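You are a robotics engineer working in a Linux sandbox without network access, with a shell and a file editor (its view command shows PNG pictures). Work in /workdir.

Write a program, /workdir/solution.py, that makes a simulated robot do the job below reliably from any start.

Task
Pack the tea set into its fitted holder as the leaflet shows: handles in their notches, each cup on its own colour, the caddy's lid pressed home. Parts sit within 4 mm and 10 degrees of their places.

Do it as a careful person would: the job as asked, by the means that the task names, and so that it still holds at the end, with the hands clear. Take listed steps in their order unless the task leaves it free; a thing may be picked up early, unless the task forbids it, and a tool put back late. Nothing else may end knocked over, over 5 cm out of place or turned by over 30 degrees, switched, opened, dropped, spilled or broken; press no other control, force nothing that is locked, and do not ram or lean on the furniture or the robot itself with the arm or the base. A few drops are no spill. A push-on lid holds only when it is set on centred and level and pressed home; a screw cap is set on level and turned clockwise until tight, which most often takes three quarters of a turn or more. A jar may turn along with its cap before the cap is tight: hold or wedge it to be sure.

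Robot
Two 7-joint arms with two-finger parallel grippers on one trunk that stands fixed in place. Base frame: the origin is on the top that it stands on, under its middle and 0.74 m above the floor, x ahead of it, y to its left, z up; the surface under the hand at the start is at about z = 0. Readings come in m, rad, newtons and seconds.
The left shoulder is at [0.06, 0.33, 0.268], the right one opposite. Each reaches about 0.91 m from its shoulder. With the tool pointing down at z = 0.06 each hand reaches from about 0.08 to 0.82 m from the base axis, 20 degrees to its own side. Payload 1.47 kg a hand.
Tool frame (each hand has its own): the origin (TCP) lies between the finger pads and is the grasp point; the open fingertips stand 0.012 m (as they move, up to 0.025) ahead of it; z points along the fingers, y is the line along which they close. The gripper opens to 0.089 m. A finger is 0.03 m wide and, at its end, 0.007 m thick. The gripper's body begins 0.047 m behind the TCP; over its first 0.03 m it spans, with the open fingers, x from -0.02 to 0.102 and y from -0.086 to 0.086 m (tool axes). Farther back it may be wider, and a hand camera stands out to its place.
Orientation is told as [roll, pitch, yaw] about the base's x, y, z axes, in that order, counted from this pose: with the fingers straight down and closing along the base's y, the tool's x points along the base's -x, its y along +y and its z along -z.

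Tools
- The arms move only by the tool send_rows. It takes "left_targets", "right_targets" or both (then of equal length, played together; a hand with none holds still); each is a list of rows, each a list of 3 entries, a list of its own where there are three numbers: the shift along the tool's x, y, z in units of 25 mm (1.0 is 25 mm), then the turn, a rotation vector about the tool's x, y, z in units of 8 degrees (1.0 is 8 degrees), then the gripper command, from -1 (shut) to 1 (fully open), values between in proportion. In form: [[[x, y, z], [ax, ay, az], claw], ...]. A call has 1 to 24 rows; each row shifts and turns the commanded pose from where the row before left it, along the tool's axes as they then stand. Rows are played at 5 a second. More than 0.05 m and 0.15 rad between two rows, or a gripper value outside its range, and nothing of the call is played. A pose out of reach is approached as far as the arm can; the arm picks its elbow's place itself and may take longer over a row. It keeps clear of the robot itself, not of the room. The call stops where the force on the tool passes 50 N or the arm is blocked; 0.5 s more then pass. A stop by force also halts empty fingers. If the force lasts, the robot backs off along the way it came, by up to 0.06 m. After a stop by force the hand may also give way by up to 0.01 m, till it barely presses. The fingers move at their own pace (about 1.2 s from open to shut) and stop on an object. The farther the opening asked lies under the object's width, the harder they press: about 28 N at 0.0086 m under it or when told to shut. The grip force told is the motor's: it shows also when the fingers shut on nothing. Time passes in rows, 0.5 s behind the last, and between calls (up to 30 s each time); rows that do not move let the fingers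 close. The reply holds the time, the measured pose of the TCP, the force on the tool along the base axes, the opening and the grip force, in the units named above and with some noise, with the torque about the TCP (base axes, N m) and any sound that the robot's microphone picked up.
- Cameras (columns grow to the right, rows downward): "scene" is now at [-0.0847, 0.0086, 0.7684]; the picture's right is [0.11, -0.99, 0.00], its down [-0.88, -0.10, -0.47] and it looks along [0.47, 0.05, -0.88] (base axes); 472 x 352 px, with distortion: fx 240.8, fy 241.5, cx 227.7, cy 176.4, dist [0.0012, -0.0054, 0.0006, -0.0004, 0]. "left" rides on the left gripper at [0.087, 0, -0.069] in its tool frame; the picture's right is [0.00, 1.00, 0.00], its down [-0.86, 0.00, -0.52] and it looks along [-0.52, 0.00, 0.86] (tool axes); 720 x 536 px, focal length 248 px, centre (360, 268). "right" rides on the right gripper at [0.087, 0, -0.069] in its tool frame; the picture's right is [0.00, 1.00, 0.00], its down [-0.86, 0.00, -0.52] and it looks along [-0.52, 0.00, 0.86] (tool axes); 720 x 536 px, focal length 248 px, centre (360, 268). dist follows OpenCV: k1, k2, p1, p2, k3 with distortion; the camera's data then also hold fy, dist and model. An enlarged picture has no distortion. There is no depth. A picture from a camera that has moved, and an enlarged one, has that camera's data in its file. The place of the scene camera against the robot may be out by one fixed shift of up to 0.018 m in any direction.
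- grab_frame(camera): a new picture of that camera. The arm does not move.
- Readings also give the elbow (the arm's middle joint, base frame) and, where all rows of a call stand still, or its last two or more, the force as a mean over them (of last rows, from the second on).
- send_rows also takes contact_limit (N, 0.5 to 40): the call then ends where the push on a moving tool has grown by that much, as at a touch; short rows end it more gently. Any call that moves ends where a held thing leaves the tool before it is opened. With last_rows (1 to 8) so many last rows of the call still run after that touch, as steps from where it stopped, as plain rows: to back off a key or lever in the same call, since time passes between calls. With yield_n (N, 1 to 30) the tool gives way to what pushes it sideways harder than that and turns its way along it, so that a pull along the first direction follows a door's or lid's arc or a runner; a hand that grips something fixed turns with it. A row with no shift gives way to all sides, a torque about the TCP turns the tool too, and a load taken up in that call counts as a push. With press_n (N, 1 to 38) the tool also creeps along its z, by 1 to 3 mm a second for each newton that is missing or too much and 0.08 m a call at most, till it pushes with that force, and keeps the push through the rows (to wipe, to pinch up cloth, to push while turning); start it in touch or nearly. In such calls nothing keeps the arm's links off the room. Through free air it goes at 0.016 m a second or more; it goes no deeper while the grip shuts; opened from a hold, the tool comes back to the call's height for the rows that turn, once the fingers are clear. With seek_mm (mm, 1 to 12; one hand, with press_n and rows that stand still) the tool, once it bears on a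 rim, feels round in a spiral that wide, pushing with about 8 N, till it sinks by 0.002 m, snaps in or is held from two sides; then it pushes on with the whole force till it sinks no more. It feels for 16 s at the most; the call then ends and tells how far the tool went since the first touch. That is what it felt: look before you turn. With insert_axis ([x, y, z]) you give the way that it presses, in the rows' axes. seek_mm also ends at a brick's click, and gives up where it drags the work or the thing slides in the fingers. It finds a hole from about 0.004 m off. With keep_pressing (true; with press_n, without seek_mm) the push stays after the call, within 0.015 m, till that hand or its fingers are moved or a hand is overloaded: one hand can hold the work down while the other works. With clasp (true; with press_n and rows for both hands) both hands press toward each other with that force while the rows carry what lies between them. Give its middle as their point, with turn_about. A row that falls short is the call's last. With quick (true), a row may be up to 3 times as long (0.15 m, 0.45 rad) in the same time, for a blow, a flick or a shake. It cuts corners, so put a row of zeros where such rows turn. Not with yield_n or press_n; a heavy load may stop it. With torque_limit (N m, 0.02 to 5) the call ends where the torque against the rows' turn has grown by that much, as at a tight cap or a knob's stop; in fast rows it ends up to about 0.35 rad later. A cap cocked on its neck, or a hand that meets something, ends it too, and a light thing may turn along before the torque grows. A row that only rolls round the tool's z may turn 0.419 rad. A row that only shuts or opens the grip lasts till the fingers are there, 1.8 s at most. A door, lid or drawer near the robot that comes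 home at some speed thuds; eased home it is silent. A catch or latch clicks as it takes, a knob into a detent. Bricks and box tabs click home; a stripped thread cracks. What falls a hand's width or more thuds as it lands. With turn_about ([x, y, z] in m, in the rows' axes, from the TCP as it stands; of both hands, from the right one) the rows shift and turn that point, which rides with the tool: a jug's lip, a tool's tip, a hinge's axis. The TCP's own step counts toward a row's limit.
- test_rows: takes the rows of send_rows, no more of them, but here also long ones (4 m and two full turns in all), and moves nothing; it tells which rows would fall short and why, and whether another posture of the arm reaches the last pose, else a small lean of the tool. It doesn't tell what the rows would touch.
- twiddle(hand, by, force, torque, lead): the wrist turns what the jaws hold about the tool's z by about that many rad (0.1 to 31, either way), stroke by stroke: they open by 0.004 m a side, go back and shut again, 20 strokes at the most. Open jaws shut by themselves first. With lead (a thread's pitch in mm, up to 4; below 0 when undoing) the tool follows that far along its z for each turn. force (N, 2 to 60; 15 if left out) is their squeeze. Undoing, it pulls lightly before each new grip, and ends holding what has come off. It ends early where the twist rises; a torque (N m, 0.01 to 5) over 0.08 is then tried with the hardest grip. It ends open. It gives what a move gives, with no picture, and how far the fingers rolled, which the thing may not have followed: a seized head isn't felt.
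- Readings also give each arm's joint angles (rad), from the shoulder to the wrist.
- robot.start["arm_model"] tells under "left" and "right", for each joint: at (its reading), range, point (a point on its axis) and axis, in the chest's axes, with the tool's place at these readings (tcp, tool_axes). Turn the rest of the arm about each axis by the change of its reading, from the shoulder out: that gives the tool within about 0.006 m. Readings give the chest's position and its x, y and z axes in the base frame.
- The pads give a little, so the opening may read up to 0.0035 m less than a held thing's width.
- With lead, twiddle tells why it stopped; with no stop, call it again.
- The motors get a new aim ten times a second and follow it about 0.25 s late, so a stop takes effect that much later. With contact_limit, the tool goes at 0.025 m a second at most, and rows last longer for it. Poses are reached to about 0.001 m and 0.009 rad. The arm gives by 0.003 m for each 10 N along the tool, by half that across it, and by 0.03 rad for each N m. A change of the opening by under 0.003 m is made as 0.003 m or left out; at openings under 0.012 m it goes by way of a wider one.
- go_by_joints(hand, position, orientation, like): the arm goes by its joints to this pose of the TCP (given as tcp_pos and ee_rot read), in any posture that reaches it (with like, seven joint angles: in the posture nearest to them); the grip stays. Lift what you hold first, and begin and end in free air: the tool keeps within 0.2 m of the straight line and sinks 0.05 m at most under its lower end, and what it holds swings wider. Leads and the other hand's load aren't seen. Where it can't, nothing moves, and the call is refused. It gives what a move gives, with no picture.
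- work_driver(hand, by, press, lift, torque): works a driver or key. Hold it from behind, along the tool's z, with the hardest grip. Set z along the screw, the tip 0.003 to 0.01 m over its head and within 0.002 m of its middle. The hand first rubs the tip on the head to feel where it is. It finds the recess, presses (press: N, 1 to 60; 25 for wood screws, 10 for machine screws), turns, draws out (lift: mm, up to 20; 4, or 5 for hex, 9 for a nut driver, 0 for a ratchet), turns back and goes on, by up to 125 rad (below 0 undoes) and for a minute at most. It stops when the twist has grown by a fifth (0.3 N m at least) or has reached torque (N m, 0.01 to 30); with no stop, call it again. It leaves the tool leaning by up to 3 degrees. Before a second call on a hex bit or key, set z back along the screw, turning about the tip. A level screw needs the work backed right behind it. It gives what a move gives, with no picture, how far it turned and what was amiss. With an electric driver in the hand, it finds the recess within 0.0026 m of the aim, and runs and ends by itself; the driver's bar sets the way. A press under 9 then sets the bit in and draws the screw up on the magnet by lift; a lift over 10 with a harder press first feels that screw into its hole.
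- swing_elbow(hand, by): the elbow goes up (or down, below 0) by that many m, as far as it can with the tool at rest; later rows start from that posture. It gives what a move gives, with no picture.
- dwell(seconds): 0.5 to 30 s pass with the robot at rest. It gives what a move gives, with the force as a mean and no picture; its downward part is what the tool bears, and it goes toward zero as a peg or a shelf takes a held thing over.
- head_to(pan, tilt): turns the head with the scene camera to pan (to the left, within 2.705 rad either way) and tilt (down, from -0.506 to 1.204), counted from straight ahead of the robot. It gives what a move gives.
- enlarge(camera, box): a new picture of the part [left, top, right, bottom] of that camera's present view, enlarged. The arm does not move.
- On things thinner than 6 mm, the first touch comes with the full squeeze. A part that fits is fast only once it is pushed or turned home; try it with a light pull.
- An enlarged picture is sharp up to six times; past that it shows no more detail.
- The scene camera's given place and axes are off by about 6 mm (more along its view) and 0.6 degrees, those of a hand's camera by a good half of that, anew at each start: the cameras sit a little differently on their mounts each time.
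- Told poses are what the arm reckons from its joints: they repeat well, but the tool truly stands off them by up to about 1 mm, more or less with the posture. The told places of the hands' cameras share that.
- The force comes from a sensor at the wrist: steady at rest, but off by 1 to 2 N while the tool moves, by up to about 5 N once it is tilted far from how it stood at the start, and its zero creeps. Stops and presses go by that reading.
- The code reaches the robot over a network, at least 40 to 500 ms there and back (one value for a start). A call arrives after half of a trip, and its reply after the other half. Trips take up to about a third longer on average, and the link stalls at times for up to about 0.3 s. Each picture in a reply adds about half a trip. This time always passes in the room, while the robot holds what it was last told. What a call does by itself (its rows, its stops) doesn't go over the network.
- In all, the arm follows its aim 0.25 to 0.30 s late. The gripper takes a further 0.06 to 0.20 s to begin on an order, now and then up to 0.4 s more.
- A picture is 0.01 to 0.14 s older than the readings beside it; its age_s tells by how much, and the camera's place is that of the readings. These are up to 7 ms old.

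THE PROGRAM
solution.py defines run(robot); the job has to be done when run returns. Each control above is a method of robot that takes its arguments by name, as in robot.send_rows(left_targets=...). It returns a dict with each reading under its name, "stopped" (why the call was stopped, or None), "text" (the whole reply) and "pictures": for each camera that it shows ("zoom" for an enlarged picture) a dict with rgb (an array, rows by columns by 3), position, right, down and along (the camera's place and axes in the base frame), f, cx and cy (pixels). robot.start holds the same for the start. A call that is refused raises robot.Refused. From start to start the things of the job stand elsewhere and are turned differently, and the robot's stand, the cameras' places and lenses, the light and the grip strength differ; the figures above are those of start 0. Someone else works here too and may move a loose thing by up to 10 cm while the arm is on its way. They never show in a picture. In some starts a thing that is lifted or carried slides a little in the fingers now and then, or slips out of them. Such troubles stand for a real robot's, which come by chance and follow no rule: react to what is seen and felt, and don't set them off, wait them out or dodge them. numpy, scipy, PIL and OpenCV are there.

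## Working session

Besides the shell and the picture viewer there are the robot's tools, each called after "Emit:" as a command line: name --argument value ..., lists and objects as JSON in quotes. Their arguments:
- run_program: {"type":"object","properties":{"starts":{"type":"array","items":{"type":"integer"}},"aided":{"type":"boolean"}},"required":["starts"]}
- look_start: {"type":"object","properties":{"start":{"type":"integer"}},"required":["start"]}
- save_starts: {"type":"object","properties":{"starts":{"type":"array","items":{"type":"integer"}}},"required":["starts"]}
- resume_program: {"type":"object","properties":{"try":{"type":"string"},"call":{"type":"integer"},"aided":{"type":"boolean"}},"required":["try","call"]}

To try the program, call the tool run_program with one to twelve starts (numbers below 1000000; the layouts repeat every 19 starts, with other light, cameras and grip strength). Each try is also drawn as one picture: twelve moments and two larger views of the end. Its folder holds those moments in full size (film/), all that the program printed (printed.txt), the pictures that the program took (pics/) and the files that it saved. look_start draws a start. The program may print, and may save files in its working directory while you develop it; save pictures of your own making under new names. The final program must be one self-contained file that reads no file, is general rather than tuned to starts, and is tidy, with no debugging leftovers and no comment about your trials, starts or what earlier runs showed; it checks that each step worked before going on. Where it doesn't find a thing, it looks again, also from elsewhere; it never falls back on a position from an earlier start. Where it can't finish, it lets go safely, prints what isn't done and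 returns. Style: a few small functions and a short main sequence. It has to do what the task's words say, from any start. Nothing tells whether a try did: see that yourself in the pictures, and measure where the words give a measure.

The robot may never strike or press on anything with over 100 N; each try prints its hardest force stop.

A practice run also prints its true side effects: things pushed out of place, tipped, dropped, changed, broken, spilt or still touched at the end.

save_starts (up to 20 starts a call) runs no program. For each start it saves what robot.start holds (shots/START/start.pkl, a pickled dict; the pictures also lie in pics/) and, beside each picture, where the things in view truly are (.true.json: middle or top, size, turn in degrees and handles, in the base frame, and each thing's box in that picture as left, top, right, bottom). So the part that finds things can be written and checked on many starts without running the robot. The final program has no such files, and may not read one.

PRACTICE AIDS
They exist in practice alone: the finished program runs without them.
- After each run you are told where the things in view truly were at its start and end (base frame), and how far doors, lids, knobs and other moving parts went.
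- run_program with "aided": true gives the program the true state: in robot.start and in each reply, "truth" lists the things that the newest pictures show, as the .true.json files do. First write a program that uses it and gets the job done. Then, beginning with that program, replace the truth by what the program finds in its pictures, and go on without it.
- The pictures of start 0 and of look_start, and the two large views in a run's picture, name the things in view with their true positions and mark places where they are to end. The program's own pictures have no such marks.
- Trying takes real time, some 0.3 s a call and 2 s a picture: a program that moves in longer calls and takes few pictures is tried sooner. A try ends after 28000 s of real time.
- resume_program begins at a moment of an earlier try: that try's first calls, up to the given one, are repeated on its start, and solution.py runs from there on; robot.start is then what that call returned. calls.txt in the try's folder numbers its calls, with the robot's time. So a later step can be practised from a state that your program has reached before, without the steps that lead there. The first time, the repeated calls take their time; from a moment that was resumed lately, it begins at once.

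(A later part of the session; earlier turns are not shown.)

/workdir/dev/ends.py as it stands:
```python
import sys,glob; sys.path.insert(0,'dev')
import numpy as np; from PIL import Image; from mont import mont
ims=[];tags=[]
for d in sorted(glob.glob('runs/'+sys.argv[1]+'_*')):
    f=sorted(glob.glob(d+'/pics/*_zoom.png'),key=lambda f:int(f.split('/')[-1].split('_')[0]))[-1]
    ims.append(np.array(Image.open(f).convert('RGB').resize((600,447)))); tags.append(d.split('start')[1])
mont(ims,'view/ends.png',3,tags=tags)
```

Emit:
run_program --starts '[1055,1056,1057,1058,1059]'

```text
start 1055: the program ran to its end; ended at 1031 s after 403 calls; force stops 0; side effects: none; picture: runs/047_start1055/film.png
truly, at the start (base frame, m): clay teapot middle [0.425, 0.151, 0.032], turned 110.0 degrees; deep infuser middle [0.261, 0.339, 0.022], turned 51.0 degrees; clay teapot lid middle [0.239, 0.171, 0.02], turned 24.0 degrees; white pitcher middle [0.438, 0.277, 0.035], turned -32.0 degrees; shallow sieve middle [0.174, 0.297, 0.009], turned 129.0 degrees; small white cup middle [0.354, -0.345, 0.024], turned -177.0 degrees; small green cup middle [0.402, -0.445, 0.024], turned 171.0 degrees; small blue cup middle [0.301, -0.427, 0.024], turned 126.0 degrees; small yellow cup middle [0.461, -0.211, 0.024], turned -141.0 degrees; red tea caddy middle [0.445, -0.28, 0.034], turned -90.0 degrees; bamboo tongs middle [0.495, 0.014, 0.014], turned 83.0 degrees; gold caddy lid middle [0.292, -0.274, 0.014], turned -53.0 degrees; tea set leaflet middle [0.624, -0.015, 0.133], turned -90.0 degrees; fitted tea holder middle [0.32, -0.07, 0.02], turned -90.0 degrees; tea board middle [0.35, -0.07, 0.003], turned -90.0 degrees
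truly, at the end (base frame, m): clay teapot middle [0.368, 0.011, 0.046], turned -90.0 degrees; deep infuser middle [0.367, 0.012, 0.058], turned -96.0 degrees; clay teapot lid middle [0.368, 0.012, 0.082], turned -6.0 degrees; white pitcher middle [0.369, -0.097, 0.049], turned -90.0 degrees; shallow sieve middle [0.368, -0.092, 0.073], turned 98.0 degrees; small white cup middle [0.295, 0.027, 0.038], turned -129.0 degrees; small green cup middle [0.293, -0.038, 0.038], turned -114.0 degrees; small blue cup middle [0.295, -0.101, 0.038], turned 155.0 degrees; small yellow cup middle [0.294, -0.166, 0.038], turned 173.0 degrees; red tea caddy middle [0.369, -0.172, 0.048], turned 21.0 degrees; bamboo tongs middle [0.247, -0.07, 0.036], turned -90.0 degrees; gold caddy lid middle [0.369, -0.172, 0.073], turned -8.0 degrees
caddy: stopped in row 8 (right hand): the held thing left the tool; the commanded pose is now the measured one
caddy: the caddy had to be set down elsewhere first
The tea set is packed.

start 1056: the program ran to its end; ended at 725 s after 334 calls; force stops 0; side effects: none; picture: runs/047_start1056/film.png
truly, at the start (base frame, m): clay teapot middle [0.425, 0.301, 0.032], turned 110.0 degrees; deep infuser middle [0.486, 0.462, 0.024], turned 139.0 degrees; clay teapot lid middle [0.372, 0.471, 0.02], turned -48.0 degrees; white pitcher middle [0.287, 0.305, 0.035], turned -144.0 degrees; shallow sieve middle [0.188, 0.355, 0.013], turned -178.0 degrees; small white cup middle [0.187, -0.116, 0.022], turned -52.0 degrees; small green cup middle [0.377, -0.23, 0.024], turned -98.0 degrees; small blue cup middle [0.249, -0.268, 0.024], turned 37.0 degrees; small yellow cup middle [0.35, -0.13, 0.024], turned -90.0 degrees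; red tea caddy middle [0.466, -0.108, 0.034], turned -172.0 degrees; bamboo tongs middle [0.446, 0.131, 0.014], turned -82.0 degrees; gold caddy lid middle [0.454, -0.277, 0.014], turned 3.0 degrees; tea set leaflet middle [0.626, 0.066, 0.133], turned -90.0 degrees; fitted tea holder middle [0.32, 0.08, 0.02], turned -90.0 degrees; tea board middle [0.35, 0.08, 0.003], turned -90.0 degrees
truly, at the end (base frame, m): clay teapot middle [0.368, 0.16, 0.046], turned -90.0 degrees; deep infuser middle [0.368, 0.16, 0.058], turned 39.0 degrees; clay teapot lid middle [0.368, 0.161, 0.082], turned -108.0 degrees; white pitcher middle [0.368, 0.053, 0.049], turned -90.0 degrees; shallow sieve middle [0.367, 0.058, 0.073], turned 120.0 degrees; small white cup middle [0.294, 0.176, 0.038], turned -14.0 degrees; small green cup middle [0.295, 0.112, 0.038], turned -22.0 degrees; small blue cup middle [0.295, 0.048, 0.038], turned 171.0 degrees; small yellow cup middle [0.295, -0.016, 0.038], turned 30.0 degrees; red tea caddy middle [0.369, -0.023, 0.048], turned -162.0 degrees; bamboo tongs middle [0.247, 0.08, 0.036], turned -90.0 degrees; gold caddy lid middle [0.369, -0.023, 0.072], turned 32.0 degrees
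truly, parts that move: television wall switch turns from -8 (shut) to 8 (open) degrees: 8 at the start, 8 to 8 on the way, 8 at the end
caddy: it is not where it was
The tea set is packed.

start 1057: the program ran to its end; ended at 723 s after 322 calls; force stops 0; side effects: none; picture: runs/047_start1057/film.png
truly, at the start (base frame, m): clay teapot middle [0.425, 0.301, 0.032], turned 110.0 degrees; deep infuser middle [0.39, 0.439, 0.024], turned -68.0 degrees; clay teapot lid middle [0.309, 0.487, 0.018], turned -146.0 degrees; white pitcher middle [0.26, 0.315, 0.035], turned -101.0 degrees; small white cup middle [0.333, -0.319, 0.024], turned -146.0 degrees; small green cup middle [0.206, -0.107, 0.024], turned -76.0 degrees; small blue cup middle [0.257, -0.196, 0.024], turned 93.0 degrees; small yellow cup middle [0.362, -0.1, 0.024], turned -75.0 degrees; red tea caddy middle [0.479, -0.119, 0.034], turned -54.0 degrees; bamboo tongs middle [0.452, -0.001, 0.014], turned 106.0 degrees; gold caddy lid middle [0.493, -0.205, 0.014], turned 83.0 degrees; tea set leaflet middle [0.628, 0.075, 0.133], turned -91.0 degrees; fitted tea holder middle [0.32, 0.08, 0.02], turned -90.0 degrees; tea board middle [0.35, 0.08, 0.003], turned -90.0 degrees
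truly, at the end (base frame, m): clay teapot middle [0.368, 0.161, 0.046], turned -90.0 degrees; deep infuser middle [0.369, 0.163, 0.058], turned -171.0 degrees; clay teapot lid middle [0.369, 0.163, 0.082], turned 97.0 degrees; white pitcher middle [0.368, 0.054, 0.049], turned -91.0 degrees; shallow sieve middle [0.369, 0.06, 0.073], turned 112.0 degrees; small white cup middle [0.294, 0.176, 0.038], turned -105.0 degrees; small green cup middle [0.295, 0.112, 0.038], turned -1.0 degrees; small blue cup middle [0.295, 0.048, 0.038], turned 108.0 degrees; small yellow cup middle [0.295, -0.016, 0.038], turned -14.0 degrees; red tea caddy middle [0.369, -0.022, 0.048], turned -24.0 degrees; bamboo tongs middle [0.247, 0.08, 0.036], turned -90.0 degrees; gold caddy lid middle [0.369, -0.022, 0.072], turned 140.0 degrees
The tea set is packed.

start 1058: the program ran to its end; ended at 713 s after 342 calls; force stops 0; side effects: none; picture: runs/047_start1058/film.png
truly, at the start (base frame, m): clay teapot middle [0.475, 0.162, 0.032], turned -92.0 degrees; deep infuser middle [0.372, 0.325, 0.024], turned 78.0 degrees; clay teapot lid middle [0.25, 0.391, 0.017], turned 71.0 degrees; white pitcher middle [0.287, 0.22, 0.035], turned 75.0 degrees; shallow sieve middle [0.18, 0.241, 0.012], turned 26.0 degrees; small white cup middle [0.472, -0.385, 0.024], turned 95.0 degrees; small green cup middle [0.215, -0.258, 0.024], turned 26.0 degrees; small blue cup middle [0.182, -0.327, 0.021], turned -104.0 degrees; small yellow cup middle [0.33, -0.204, 0.024], turned -46.0 degrees; red tea caddy middle [0.472, -0.197, 0.034], turned 102.0 degrees; bamboo tongs middle [0.472, -0.05, 0.014], turned -124.0 degrees; gold caddy lid middle [0.374, -0.288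, 0.014], turned -111.0 degrees; fitted tea holder middle [0.32, -0.02, 0.02], turned -90.0 degrees; tea set leaflet middle [0.625, -0.02, 0.133], turned -90.0 degrees; tea board middle [0.35, -0.02, 0.003], turned -90.0 degrees
truly, at the end (base frame, m): clay teapot middle [0.369, 0.061, 0.046], turned -90.0 degrees; deep infuser middle [0.368, 0.062, 0.058], turned 49.0 degrees; clay teapot lid middle [0.368, 0.062, 0.082], turned -59.0 degrees; white pitcher middle [0.368, -0.048, 0.049], turned -91.0 degrees; shallow sieve middle [0.368, -0.042, 0.073], turned -24.0 degrees; small white cup middle [0.294, 0.076, 0.038], turned 155.0 degrees; small green cup middle [0.294, 0.013, 0.038], turned 40.0 degrees; small blue cup middle [0.294, -0.051, 0.038], turned 74.0 degrees; small yellow cup middle [0.295, -0.116, 0.038], turned -166.0 degrees; red tea caddy middle [0.369, -0.122, 0.048], turned 147.0 degrees; bamboo tongs middle [0.247, -0.02, 0.036], turned -90.0 degrees; gold caddy lid middle [0.369, -0.122, 0.072], turned -50.0 degrees
The tea set is packed.

start 1059: the program ran to its end; ended at 628 s after 305 calls; force stops 0; side effects: none; picture: runs/047_start1059/film.png
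truly, at the start (base frame, m): clay teapot middle [0.425, 0.201, 0.032], turned 110.0 degrees; deep infuser middle [0.35, 0.301, 0.024], turned -180.0 degrees; clay teapot lid middle [0.428, 0.378, 0.02], turned 29.0 degrees; white pitcher middle [0.233, 0.221, 0.035], turned 119.0 degrees; shallow sieve middle [0.307, 0.367, 0.015], turned -176.0 degrees; small white cup middle [0.427, -0.417, 0.024], turned -53.0 degrees; small green cup middle [0.329, -0.32, 0.024], turned -28.0 degrees; small blue cup middle [0.288, -0.396, 0.024], turned -62.0 degrees; small yellow cup middle [0.327, -0.211, 0.024], turned -108.0 degrees; red tea caddy middle [0.434, -0.201, 0.034], turned 154.0 degrees; bamboo tongs middle [0.465, -0.02, 0.014], turned -90.0 degrees; gold caddy lid middle [0.255, -0.26, 0.014], turned 87.0 degrees; fitted tea holder middle [0.32, -0.02, 0.02], turned -90.0 degrees; tea board middle [0.35, -0.02, 0.003], turned -90.0 degrees; tea set leaflet middle [0.633, 0.062, 0.133], turned -90.0 degrees
truly, at the end (base frame, m): clay teapot middle [0.369, 0.061, 0.046], turned -90.0 degrees; deep infuser middle [0.369, 0.061, 0.058], turned 106.0 degrees; clay teapot lid middle [0.369, 0.061, 0.082], turned -47.0 degrees; white pitcher middle [0.369, -0.047, 0.049], turned -90.0 degrees; shallow sieve middle [0.369, -0.042, 0.073], turned 110.0 degrees; small white cup middle [0.294, 0.077, 0.038], turned 7.0 degrees; small green cup middle [0.295, 0.011, 0.038], turned 78.0 degrees; small blue cup middle [0.295, -0.052, 0.038], turned -48.0 degrees; small yellow cup middle [0.295, -0.115, 0.038], turned 147.0 degrees; red tea caddy middle [0.368, -0.122, 0.048], turned -131.0 degrees; bamboo tongs middle [0.246, -0.02, 0.036], turned -90.0 degrees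; gold caddy lid middle [0.368, -0.122, 0.072], turned 147.0 degrees
The tea set is packed.
```

```bash
cd /workdir && md5sum solution.py dev/final_F.py && wc -l solution.py && ls && python dev/ends.py 047
```

```text
9f91c8b9d091b50c1f5cfae5cb1bd5fa  solution.py
9f91c8b9d091b50c1f5cfae5cb1bd5fa  dev/final_F.py
1178 solution.py
H
L
build.sh
dev
pics
runs
shots
solution.py
src
src_A
src_B
src_C
src_D
src_E
src_F
src_bak_025
src_old
start0
view
```

View /workdir/view/ends.png

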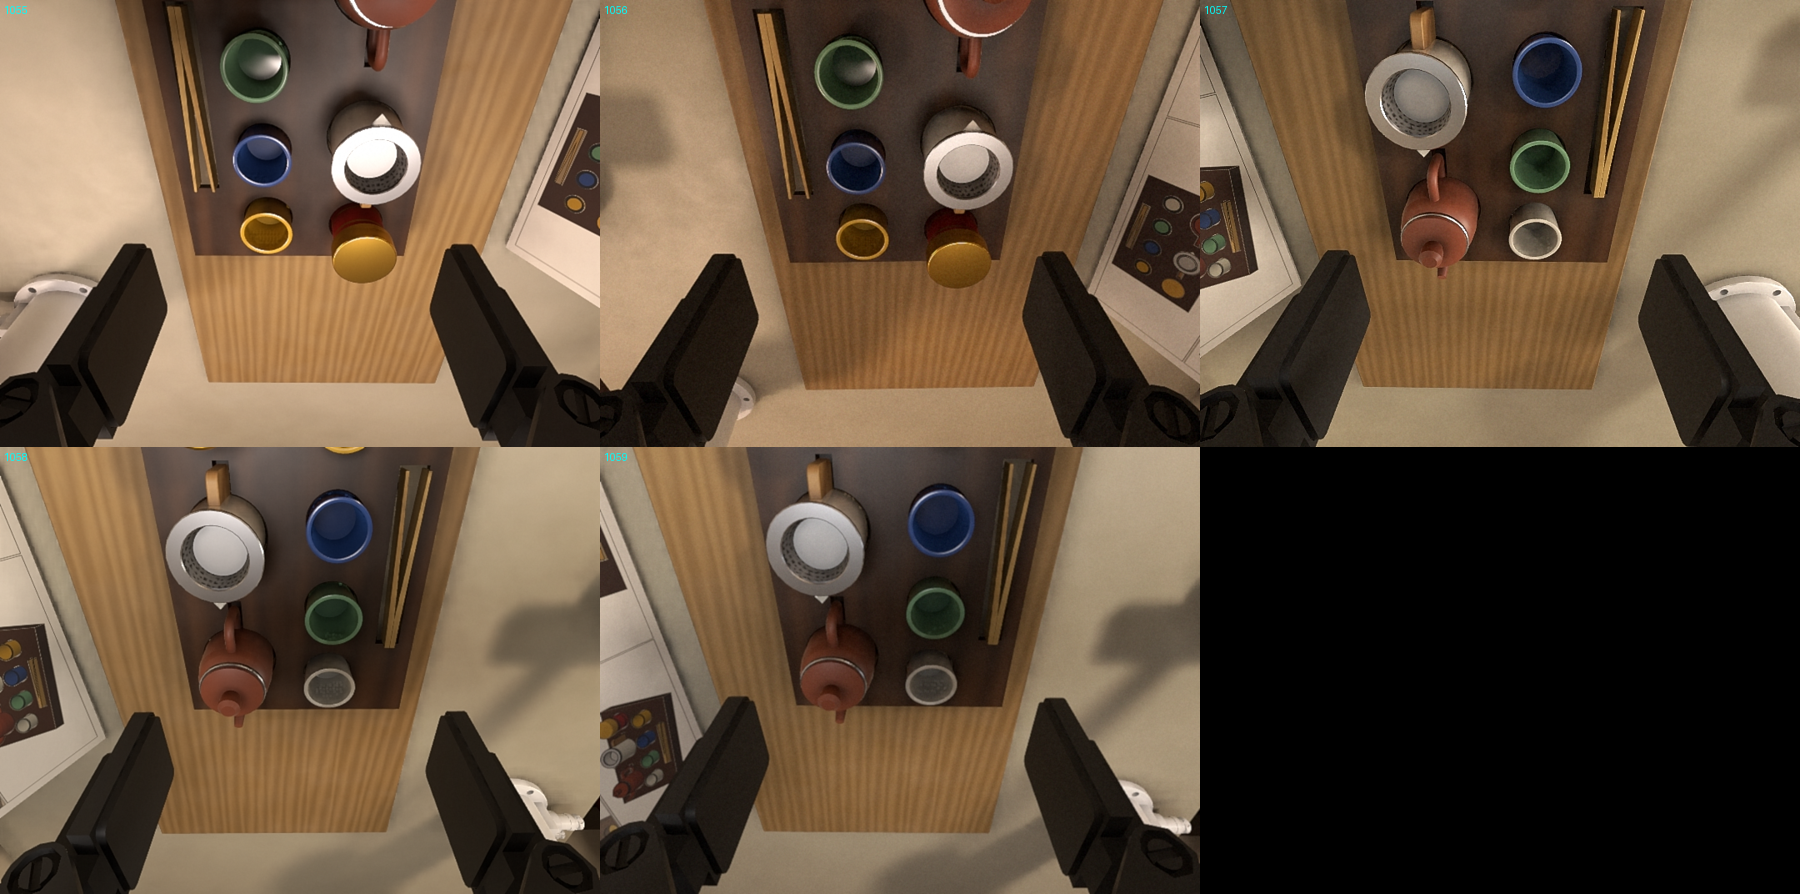

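```bash
cd /workdir && ls runs | tail -8 && cat dev/ends.py
```

```text
046_start1052
046_start1053
046_start1054
047_start1055
047_start1056
047_start1057
047_start1058
047_start1059
import sys,glob; sys.path.insert(0,'dev')
import numpy as np; from PIL import Image; from mont import mont
ims=[];tags=[]
for d in sorted(glob.glob('runs/'+sys.argv[1]+'_*')):
    f=sorted(glob.glob(d+'/pics/*_zoom.png'),key=lambda f:int(f.split('/')[-1].split('_')[0]))[-1]
    ims.append(np.array(Image.open(f).convert('RGB').resize((600,447)))); tags.append(d.split('start')[1])
mont(ims,'view/ends.png',3,tags=tags)
```

Emit:
run_program --starts '[1060,1061,1062,1063,1064]'

```text
start 1060: the program ran to its end; ended at 688 s after 326 calls; force stops 0; side effects: none; picture: runs/048_start1060/film.png
truly, at the start (base frame, m): clay teapot middle [0.469, 0.162, 0.032], turned 102.0 degrees; deep infuser middle [0.375, 0.212, 0.024], turned 70.0 degrees; clay teapot lid middle [0.512, 0.345, 0.018], turned 104.0 degrees; white pitcher middle [0.331, 0.333, 0.035], turned -85.0 degrees; shallow sieve middle [0.203, 0.259, 0.015], turned 36.0 degrees; small white cup middle [0.341, -0.345, 0.024], turned 147.0 degrees; small green cup middle [0.222, -0.25, 0.024], turned -161.0 degrees; small blue cup middle [0.233, -0.37, 0.024], turned 134.0 degrees; small yellow cup middle [0.321, -0.217, 0.024], turned 31.0 degrees; red tea caddy middle [0.471, -0.191, 0.034], turned -131.0 degrees; bamboo tongs middle [0.48, -0.022, 0.014], turned 76.0 degrees; gold caddy lid middle [0.455, -0.377, 0.014], turned -96.0 degrees; fitted tea holder middle [0.32, -0.02, 0.02], turned -90.0 degrees; tea set leaflet middle [0.62, 0.015, 0.133], turned -90.0 degrees; tea board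 middle [0.35, -0.02, 0.003], turned -90.0 degrees
truly, at the end (base frame, m): clay teapot middle [0.368, 0.061, 0.046], turned -90.0 degrees; deep infuser middle [0.368, 0.06, 0.058], turned 14.0 degrees; clay teapot lid middle [0.368, 0.061, 0.082], turned 91.0 degrees; white pitcher middle [0.368, -0.048, 0.049], turned -90.0 degrees; shallow sieve middle [0.368, -0.043, 0.073], turned 20.0 degrees; small white cup middle [0.294, 0.077, 0.038], turned 148.0 degrees; small green cup middle [0.294, 0.013, 0.038], turned -70.0 degrees; small blue cup middle [0.294, -0.052, 0.038], turned -106.0 degrees; small yellow cup middle [0.295, -0.116, 0.038], turned -58.0 degrees; red tea caddy middle [0.37, -0.122, 0.048], turned -101.0 degrees; bamboo tongs middle [0.247, -0.02, 0.036], turned -90.0 degrees; gold caddy lid middle [0.37, -0.122, 0.073], turned -37.0 degrees
truly, parts that move: television wall switch turns from -8 (shut) to 8 (open) degrees: 8 at the start, 8 to 8 on the way, 8 at the end
The tea set is packed.

start 1061: the program ran to its end; ended at 772 s after 335 calls; force stops 0; side effects: none; picture: runs/048_start1061/film.png
truly, at the start (base frame, m): clay teapot middle [0.41, 0.284, 0.032], turned 166.0 degrees; deep infuser middle [0.413, 0.487, 0.022], turned 150.0 degrees; clay teapot lid middle [0.34, 0.405, 0.02], turned -90.0 degrees; white pitcher middle [0.288, 0.278, 0.035], turned 7.0 degrees; shallow sieve middle [0.197, 0.434, 0.015], turned -133.0 degrees; small white cup middle [0.185, -0.139, 0.022], turned -143.0 degrees; small green cup middle [0.368, -0.266, 0.024], turned 0.0 degrees; small blue cup middle [0.296, -0.21, 0.024], turned 38.0 degrees; small yellow cup middle [0.456, -0.059, 0.024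], turned -162.0 degrees; red tea caddy middle [0.325, -0.131, 0.034], turned 113.0 degrees; bamboo tongs middle [0.465, 0.08, 0.014], turned -90.0 degrees; gold caddy lid middle [0.469, -0.205, 0.014], turned 4.0 degrees; tea set leaflet middle [0.625, 0.08, 0.133], turned -90.0 degrees; tea board middle [0.35, 0.08, 0.003], turned -90.0 degrees; fitted tea holder middle [0.32, 0.08, 0.02], turned -90.0 degrees
truly, at the end (base frame, m): clay teapot middle [0.369, 0.161, 0.046], turned -90.0 degrees; deep infuser middle [0.369, 0.162, 0.058], turned 0.0 degrees; clay teapot lid middle [0.369, 0.162, 0.082], turned -120.0 degrees; white pitcher middle [0.369, 0.053, 0.049], turned -90.0 degrees; shallow sieve middle [0.369, 0.058, 0.073], turned 91.0 degrees; small white cup middle [0.295, 0.177, 0.038], turned -115.0 degrees; small green cup middle [0.295, 0.112, 0.038], turned 90.0 degrees; small blue cup middle [0.295, 0.048, 0.038], turned 67.0 degrees; small yellow cup middle [0.295, -0.016, 0.038], turned -45.0 degrees; red tea caddy middle [0.369, -0.023, 0.048], turned 114.0 degrees; bamboo tongs middle [0.247, 0.08, 0.036], turned -90.0 degrees; gold caddy lid middle [0.369, -0.023, 0.072], turned 105.0 degrees
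caddy lid: it is not where it was
The tea set is packed.

start 1062: the program ran to its end; ended at 707 s after 317 calls; force stops 0; side effects: none; picture: runs/048_start1062/film.png
truly, at the start (base frame, m): clay teapot middle [0.469, 0.191, 0.032], turned 80.0 degrees; deep infuser middle [0.486, 0.366, 0.024], turned 39.0 degrees; clay teapot lid middle [0.333, 0.389, 0.02], turned 46.0 degrees; white pitcher middle [0.255, 0.238, 0.035], turned 97.0 degrees; shallow sieve middle [0.165, 0.361, 0.009], turned 30.0 degrees; small white cup middle [0.486, -0.236, 0.024], turned -34.0 degrees; small green cup middle [0.431, -0.363, 0.024], turned 43.0 degrees; small blue cup middle [0.286, -0.264, 0.024], turned 134.0 degrees; small yellow cup middle [0.362, -0.156, 0.024], turned -4.0 degrees; red tea caddy middle [0.447, -0.15, 0.034], turned -168.0 degrees; bamboo tongs middle [0.467, -0.026, 0.014], turned 67.0 degrees; gold caddy lid middle [0.503, -0.327, 0.014], turned -85.0 degrees; fitted tea holder middle [0.32, 0.03, 0.02], turned -90.0 degrees; tea board middle [0.35, 0.03, 0.003], turned -90.0 degrees; tea set leaflet middle [0.622, 0.02, 0.133], turned -90.0 degrees
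truly, at the end (base frame, m): clay teapot middle [0.368, 0.11, 0.046], turned -90.0 degrees; deep infuser middle [0.368, 0.11, 0.058], turned -64.0 degrees; clay teapot lid middle [0.368, 0.11, 0.082], turned 46.0 degrees; white pitcher middle [0.368, 0.002, 0.049], turned -90.0 degrees; shallow sieve middle [0.367, 0.006, 0.073], turned -29.0 degrees; small white cup middle [0.295, 0.126, 0.038], turned -5.0 degrees; small green cup middle [0.295, 0.061, 0.038], turned 173.0 degrees; small blue cup middle [0.294, -0.002, 0.038], turned -152.0 degrees; small yellow cup middle [0.294, -0.065, 0.038], turned 57.0 degrees; red tea caddy middle [0.368, -0.073, 0.048], turned -153.0 degrees; bamboo tongs middle [0.246, 0.03, 0.036], turned -90.0 degrees; gold caddy lid middle [0.368, -0.073, 0.072], turned -21.0 degrees
teapot: it is not where it was
The tea set is packed.

start 1063: the program ran to its end; ended at 683 s after 308 calls; force stops 0; side effects: none; picture: runs/048_start1063/film.png
truly, at the start (base frame, m): clay teapot middle [0.394, 0.195, 0.032], turned -104.0 degrees; deep infuser middle [0.403, 0.394, 0.021], turned -66.0 degrees; clay teapot lid middle [0.206, 0.19, 0.02], turned 15.0 degrees; white pitcher middle [0.293, 0.197, 0.035], turned -168.0 degrees; shallow sieve middle [0.193, 0.335, 0.014], turned 25.0 degrees; small white cup middle [0.415, -0.402, 0.024], turned 69.0 degrees; small green cup middle [0.238, -0.258, 0.024], turned 104.0 degrees; small blue cup middle [0.28, -0.324, 0.024], turned 77.0 degrees; small yellow cup middle [0.311, -0.239, 0.024], turned 19.0 degrees; red tea caddy middle [0.453, -0.205, 0.034], turned -30.0 degrees; bamboo tongs middle [0.465, -0.02, 0.014], turned -90.0 degrees; gold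 caddy lid middle [0.479, -0.361, 0.014], turned -177.0 degrees; tea set leaflet middle [0.625, -0.02, 0.133], turned -90.0 degrees; fitted tea holder middle [0.32, -0.02, 0.02], turned -90.0 degrees; tea board middle [0.35, -0.02, 0.003], turned -90.0 degrees
truly, at the end (base frame, m): clay teapot middle [0.368, 0.06, 0.046], turned -90.0 degrees; deep infuser middle [0.368, 0.061, 0.058], turned 144.0 degrees; clay teapot lid middle [0.369, 0.061, 0.082], turned 30.0 degrees; white pitcher middle [0.369, -0.047, 0.049], turned -90.0 degrees; shallow sieve middle [0.368, -0.041, 0.073], turned -35.0 degrees; small white cup middle [0.294, 0.076, 0.038], turned 114.0 degrees; small green cup middle [0.295, 0.011, 0.038], turned -170.0 degrees; small blue cup middle [0.295, -0.053, 0.038], turned 91.0 degrees; small yellow cup middle [0.295, -0.116, 0.038], turned -26.0 degrees; red tea caddy middle [0.369, -0.122, 0.048], turned 28.0 degrees; bamboo tongs middle [0.247, -0.02, 0.036], turned -90.0 degrees; gold caddy lid middle [0.369, -0.122, 0.072], turned -103.0 degrees
The tea set is packed.

start 1064: the program ran to its end; ended at 668 s after 315 calls; force stops 0; side effects: none; picture: runs/048_start1064/film.png
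truly, at the start (base frame, m): clay teapot middle [0.466, 0.24, 0.032], turned -78.0 degrees; deep infuser middle [0.422, 0.442, 0.021], turned -43.0 degrees; clay teapot lid middle [0.494, 0.377, 0.02], turned -177.0 degrees; white pitcher middle [0.239, 0.248, 0.035], turned -170.0 degrees; shallow sieve middle [0.225, 0.421, 0.015], turned -51.0 degrees; small white cup middle [0.404, -0.357, 0.024], turned -133.0 degrees; small green cup middle [0.39, -0.255, 0.024], turned 153.0 degrees; small blue cup middle [0.289, -0.247, 0.024], turned 37.0 degrees; small yellow cup middle [0.379, -0.179, 0.024], turned -105.0 degrees; red tea caddy middle [0.445, -0.18, 0.034], turned -90.0 degrees; bamboo tongs middle [0.493, -0.035, 0.014], turned -80.0 degrees; gold caddy lid middle [0.182, -0.081, 0.011], turned -14.0 degrees; fitted tea holder middle [0.32, 0.03, 0.02], turned -90.0 degrees; tea board middle [0.35, 0.03, 0.003], turned -90.0 degrees; tea set leaflet middle [0.625, 0.03, 0.133], turned -90.0 degrees
truly, at the end (base frame, m): clay teapot middle [0.368, 0.111, 0.046], turned -90.0 degrees; deep infuser middle [0.368, 0.111, 0.058], turned 167.0 degrees; clay teapot lid middle [0.368, 0.111, 0.082], turned 138.0 degrees; white pitcher middle [0.369, 0.003, 0.049], turned -90.0 degrees; shallow sieve middle [0.369, 0.007, 0.073], turned -140.0 degrees; small white cup middle [0.294, 0.126, 0.038], turned -87.0 degrees; small green cup middle [0.294, 0.062, 0.038], turned -163.0 degrees; small blue cup middle [0.293, -0.002, 0.038], turned 114.0 degrees; small yellow cup middle [0.294, -0.066, 0.038], turned -14.0 degrees; red tea caddy middle [0.369, -0.072, 0.048], turned -61.0 degrees; bamboo tongs middle [0.247, 0.03, 0.036], turned -90.0 degrees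; gold caddy lid middle [0.369, -0.072, 0.072], turned 47.0 degrees
truly, parts that move: television wall switch turns from -8 (shut) to 8 (open) degrees: 8 at the start, 8 to 8 on the way, 8 at the end
The tea set is packed.
```

```bash
cd /workdir && python dev/ends.py 048 && ls runs/048_start1060 && for d in runs/047_* runs/048_*; do echo "== $d"; cat $d/printed.txt | head; done; md5sum solution.py
```

```text
calls.txt
film
film.png
pics
printed.txt
solution.py
== runs/047_start1055
caddy: stopped in row 8 (right hand): the held thing left the tool; the commanded pose is now the measured one
caddy: the caddy had to be set down elsewhere first
The tea set is packed.
== runs/047_start1056
caddy: it is not where it was
The tea set is packed.
== runs/047_start1057
The tea set is packed.
== runs/047_start1058
The tea set is packed.
== runs/047_start1059
The tea set is packed.
== runs/048_start1060
The tea set is packed.
== runs/048_start1061
caddy lid: it is not where it was
The tea set is packed.
== runs/048_start1062
teapot: it is not where it was
The tea set is packed.
== runs/048_start1063
The tea set is packed.
== runs/048_start1064
The tea set is packed.
9f91c8b9d091b50c1f5cfae5cb1bd5fa  solution.py
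```

View /workdir/view/ends.png

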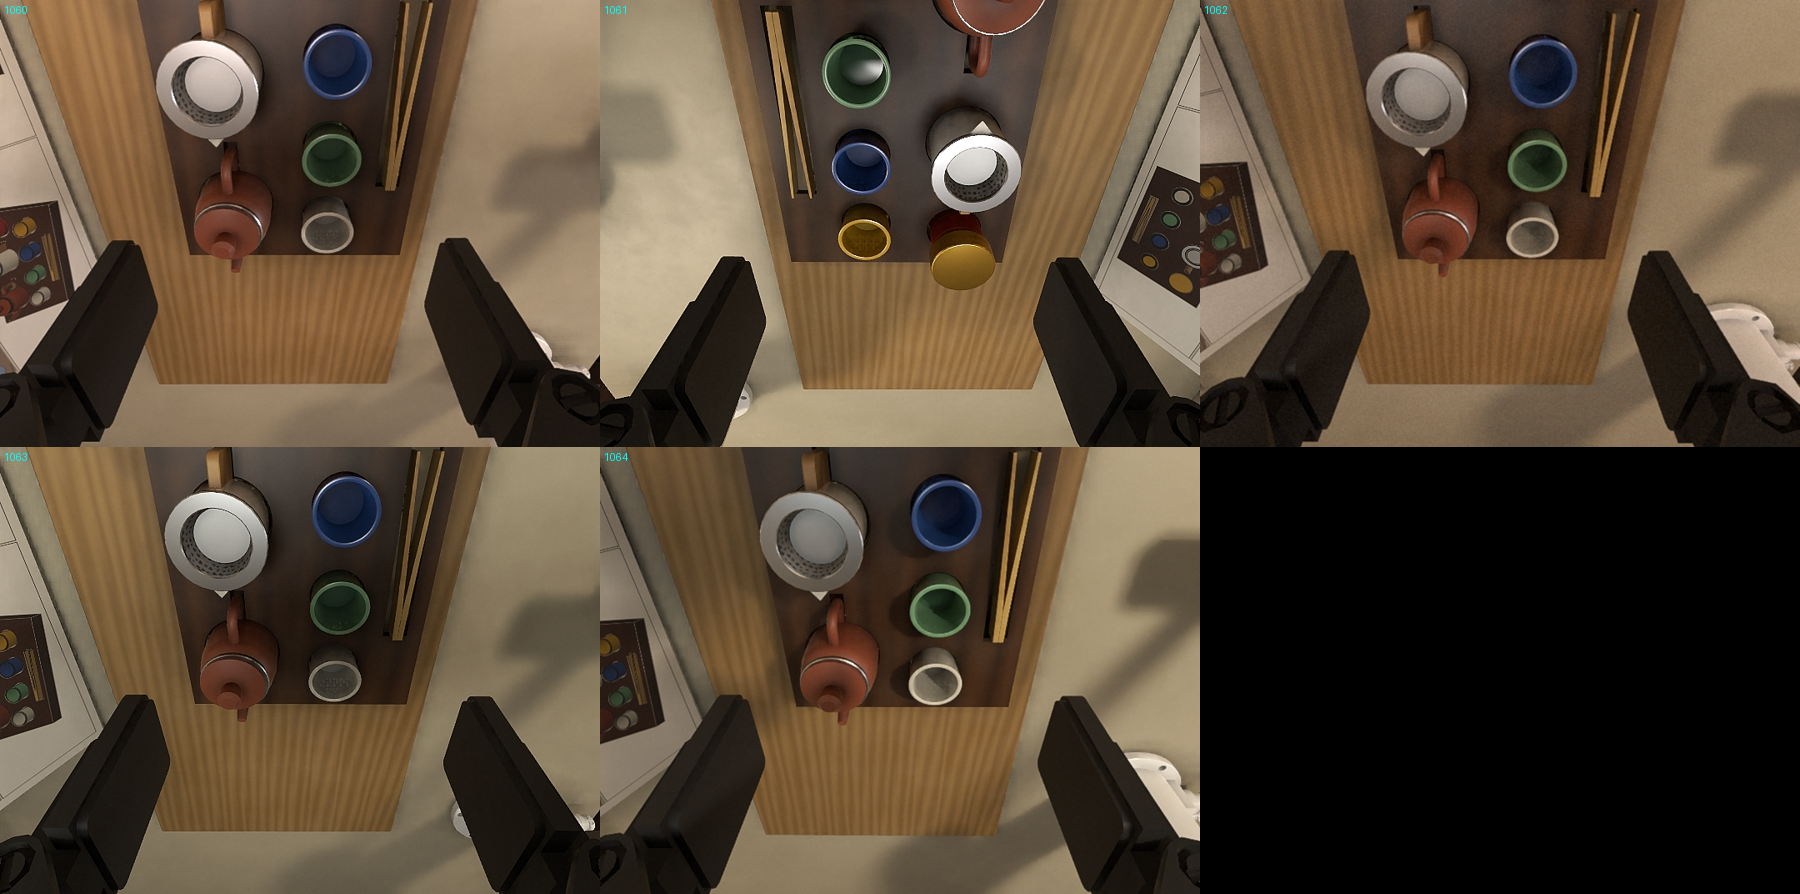

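View /workdir/runs/047_start1055/film.png

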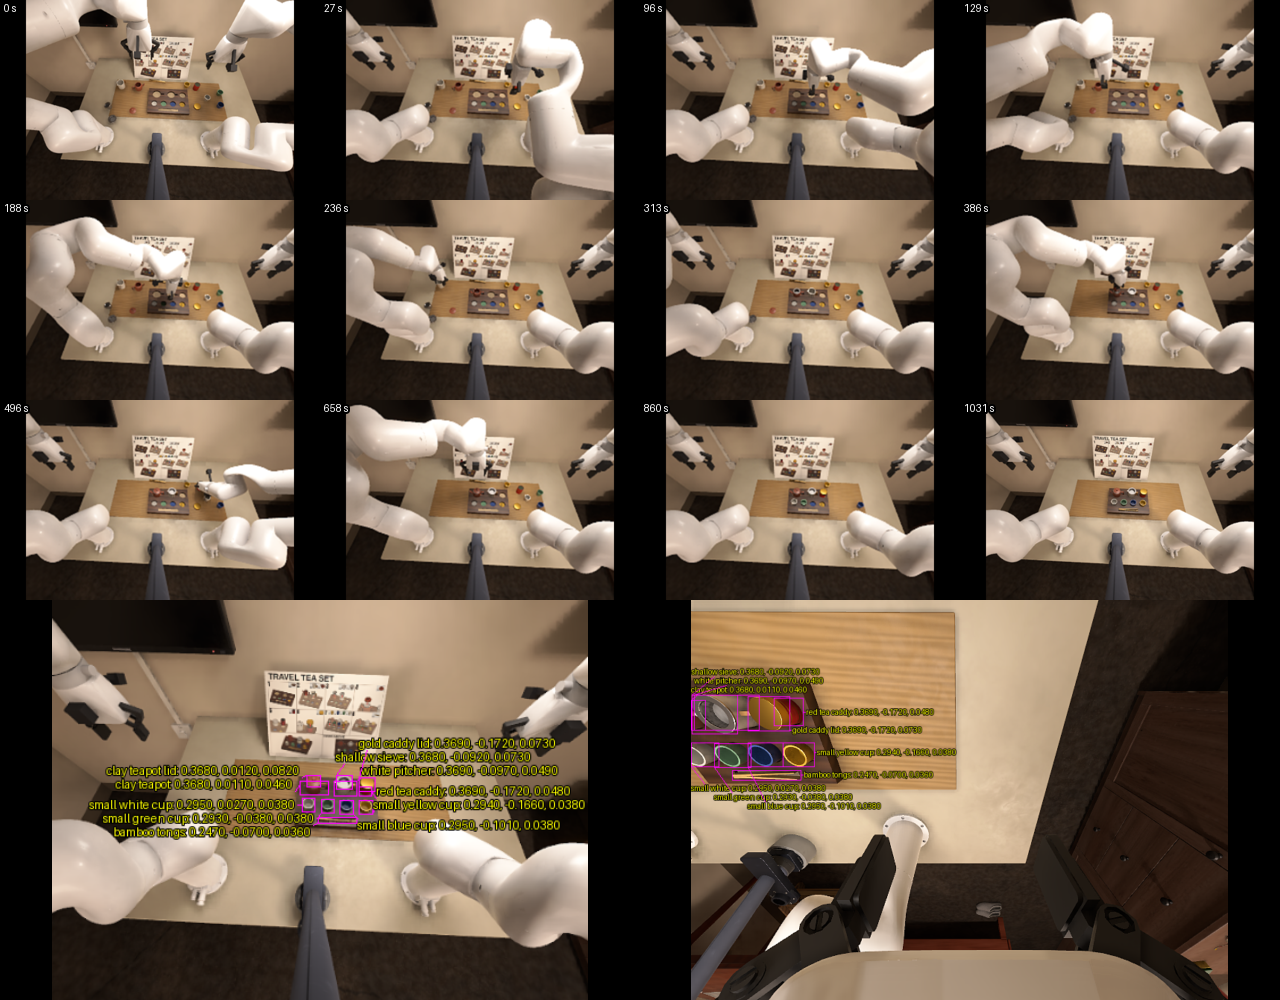

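```bash
cd /workdir && head -20 runs/048_start1060/calls.txt | cut -c1-220; for d in runs/047_* runs/048_*; do echo "== $d $(wc -l < $d/calls.txt) $(md5sum < $d/solution.py)"; grep -oiE "thud|click|crack|left the tool|blocked|refused|force" $d/calls.txt | sort | uniq -c; done; grep -nE "#D|open\(|truth|debug|start [0-9]|trial|savez|imwrite|pickle" solution.py
```

```text
1 0.8 s send_rows
2 3.8 s go_by_joints
3 5.1 s send_rows
4 8.1 s go_by_joints
5 10.2 s send_rows
6 10.3 s enlarge
7 14.1 s send_rows
8 14.2 s enlarge
9 19.7 s send_rows
10 20.8 s send_rows
11 20.9 s enlarge
12 24.5 s send_rows
13 24.6 s enlarge
14 30.1 s send_rows
15 33.4 s send_rows
16 33.5 s enlarge
17 39.0 s send_rows
18 40.1 s send_rows
19 40.2 s enlarge
20 49.2 s send_rows
== runs/047_start1055 403 9f91c8b9d091b50c1f5cfae5cb1bd5fa  -
== runs/047_start1056 334 9f91c8b9d091b50c1f5cfae5cb1bd5fa  -
== runs/047_start1057 322 9f91c8b9d091b50c1f5cfae5cb1bd5fa  -
== runs/047_start1058 342 9f91c8b9d091b50c1f5cfae5cb1bd5fa  -
== runs/047_start1059 305 9f91c8b9d091b50c1f5cfae5cb1bd5fa  -
== runs/048_start1060 326 9f91c8b9d091b50c1f5cfae5cb1bd5fa  -
== runs/048_start1061 335 9f91c8b9d091b50c1f5cfae5cb1bd5fa  -
== runs/048_start1062 317 9f91c8b9d091b50c1f5cfae5cb1bd5fa  -
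== runs/048_start1063 308 9f91c8b9d091b50c1f5cfae5cb1bd5fa  -
== runs/048_start1064 315 9f91c8b9d091b50c1f5cfae5cb1bd5fa  -
414:    def red_on_top(trial):
415:        top = apply(trial, ring(10, 56))
416:        facing = [view for view in views if unit(view.camera[:3, 3] - top[0]) @ trial[:3, 2] > 0.2]
811:    def in_the_open(self, spots):
904:            spots = self.in_the_open(spots[~self.on_holder(spots, 0.01)])
938:        found = [(pose, score) for pose, score in sightings(part, views, self.in_the_open(spots))
```

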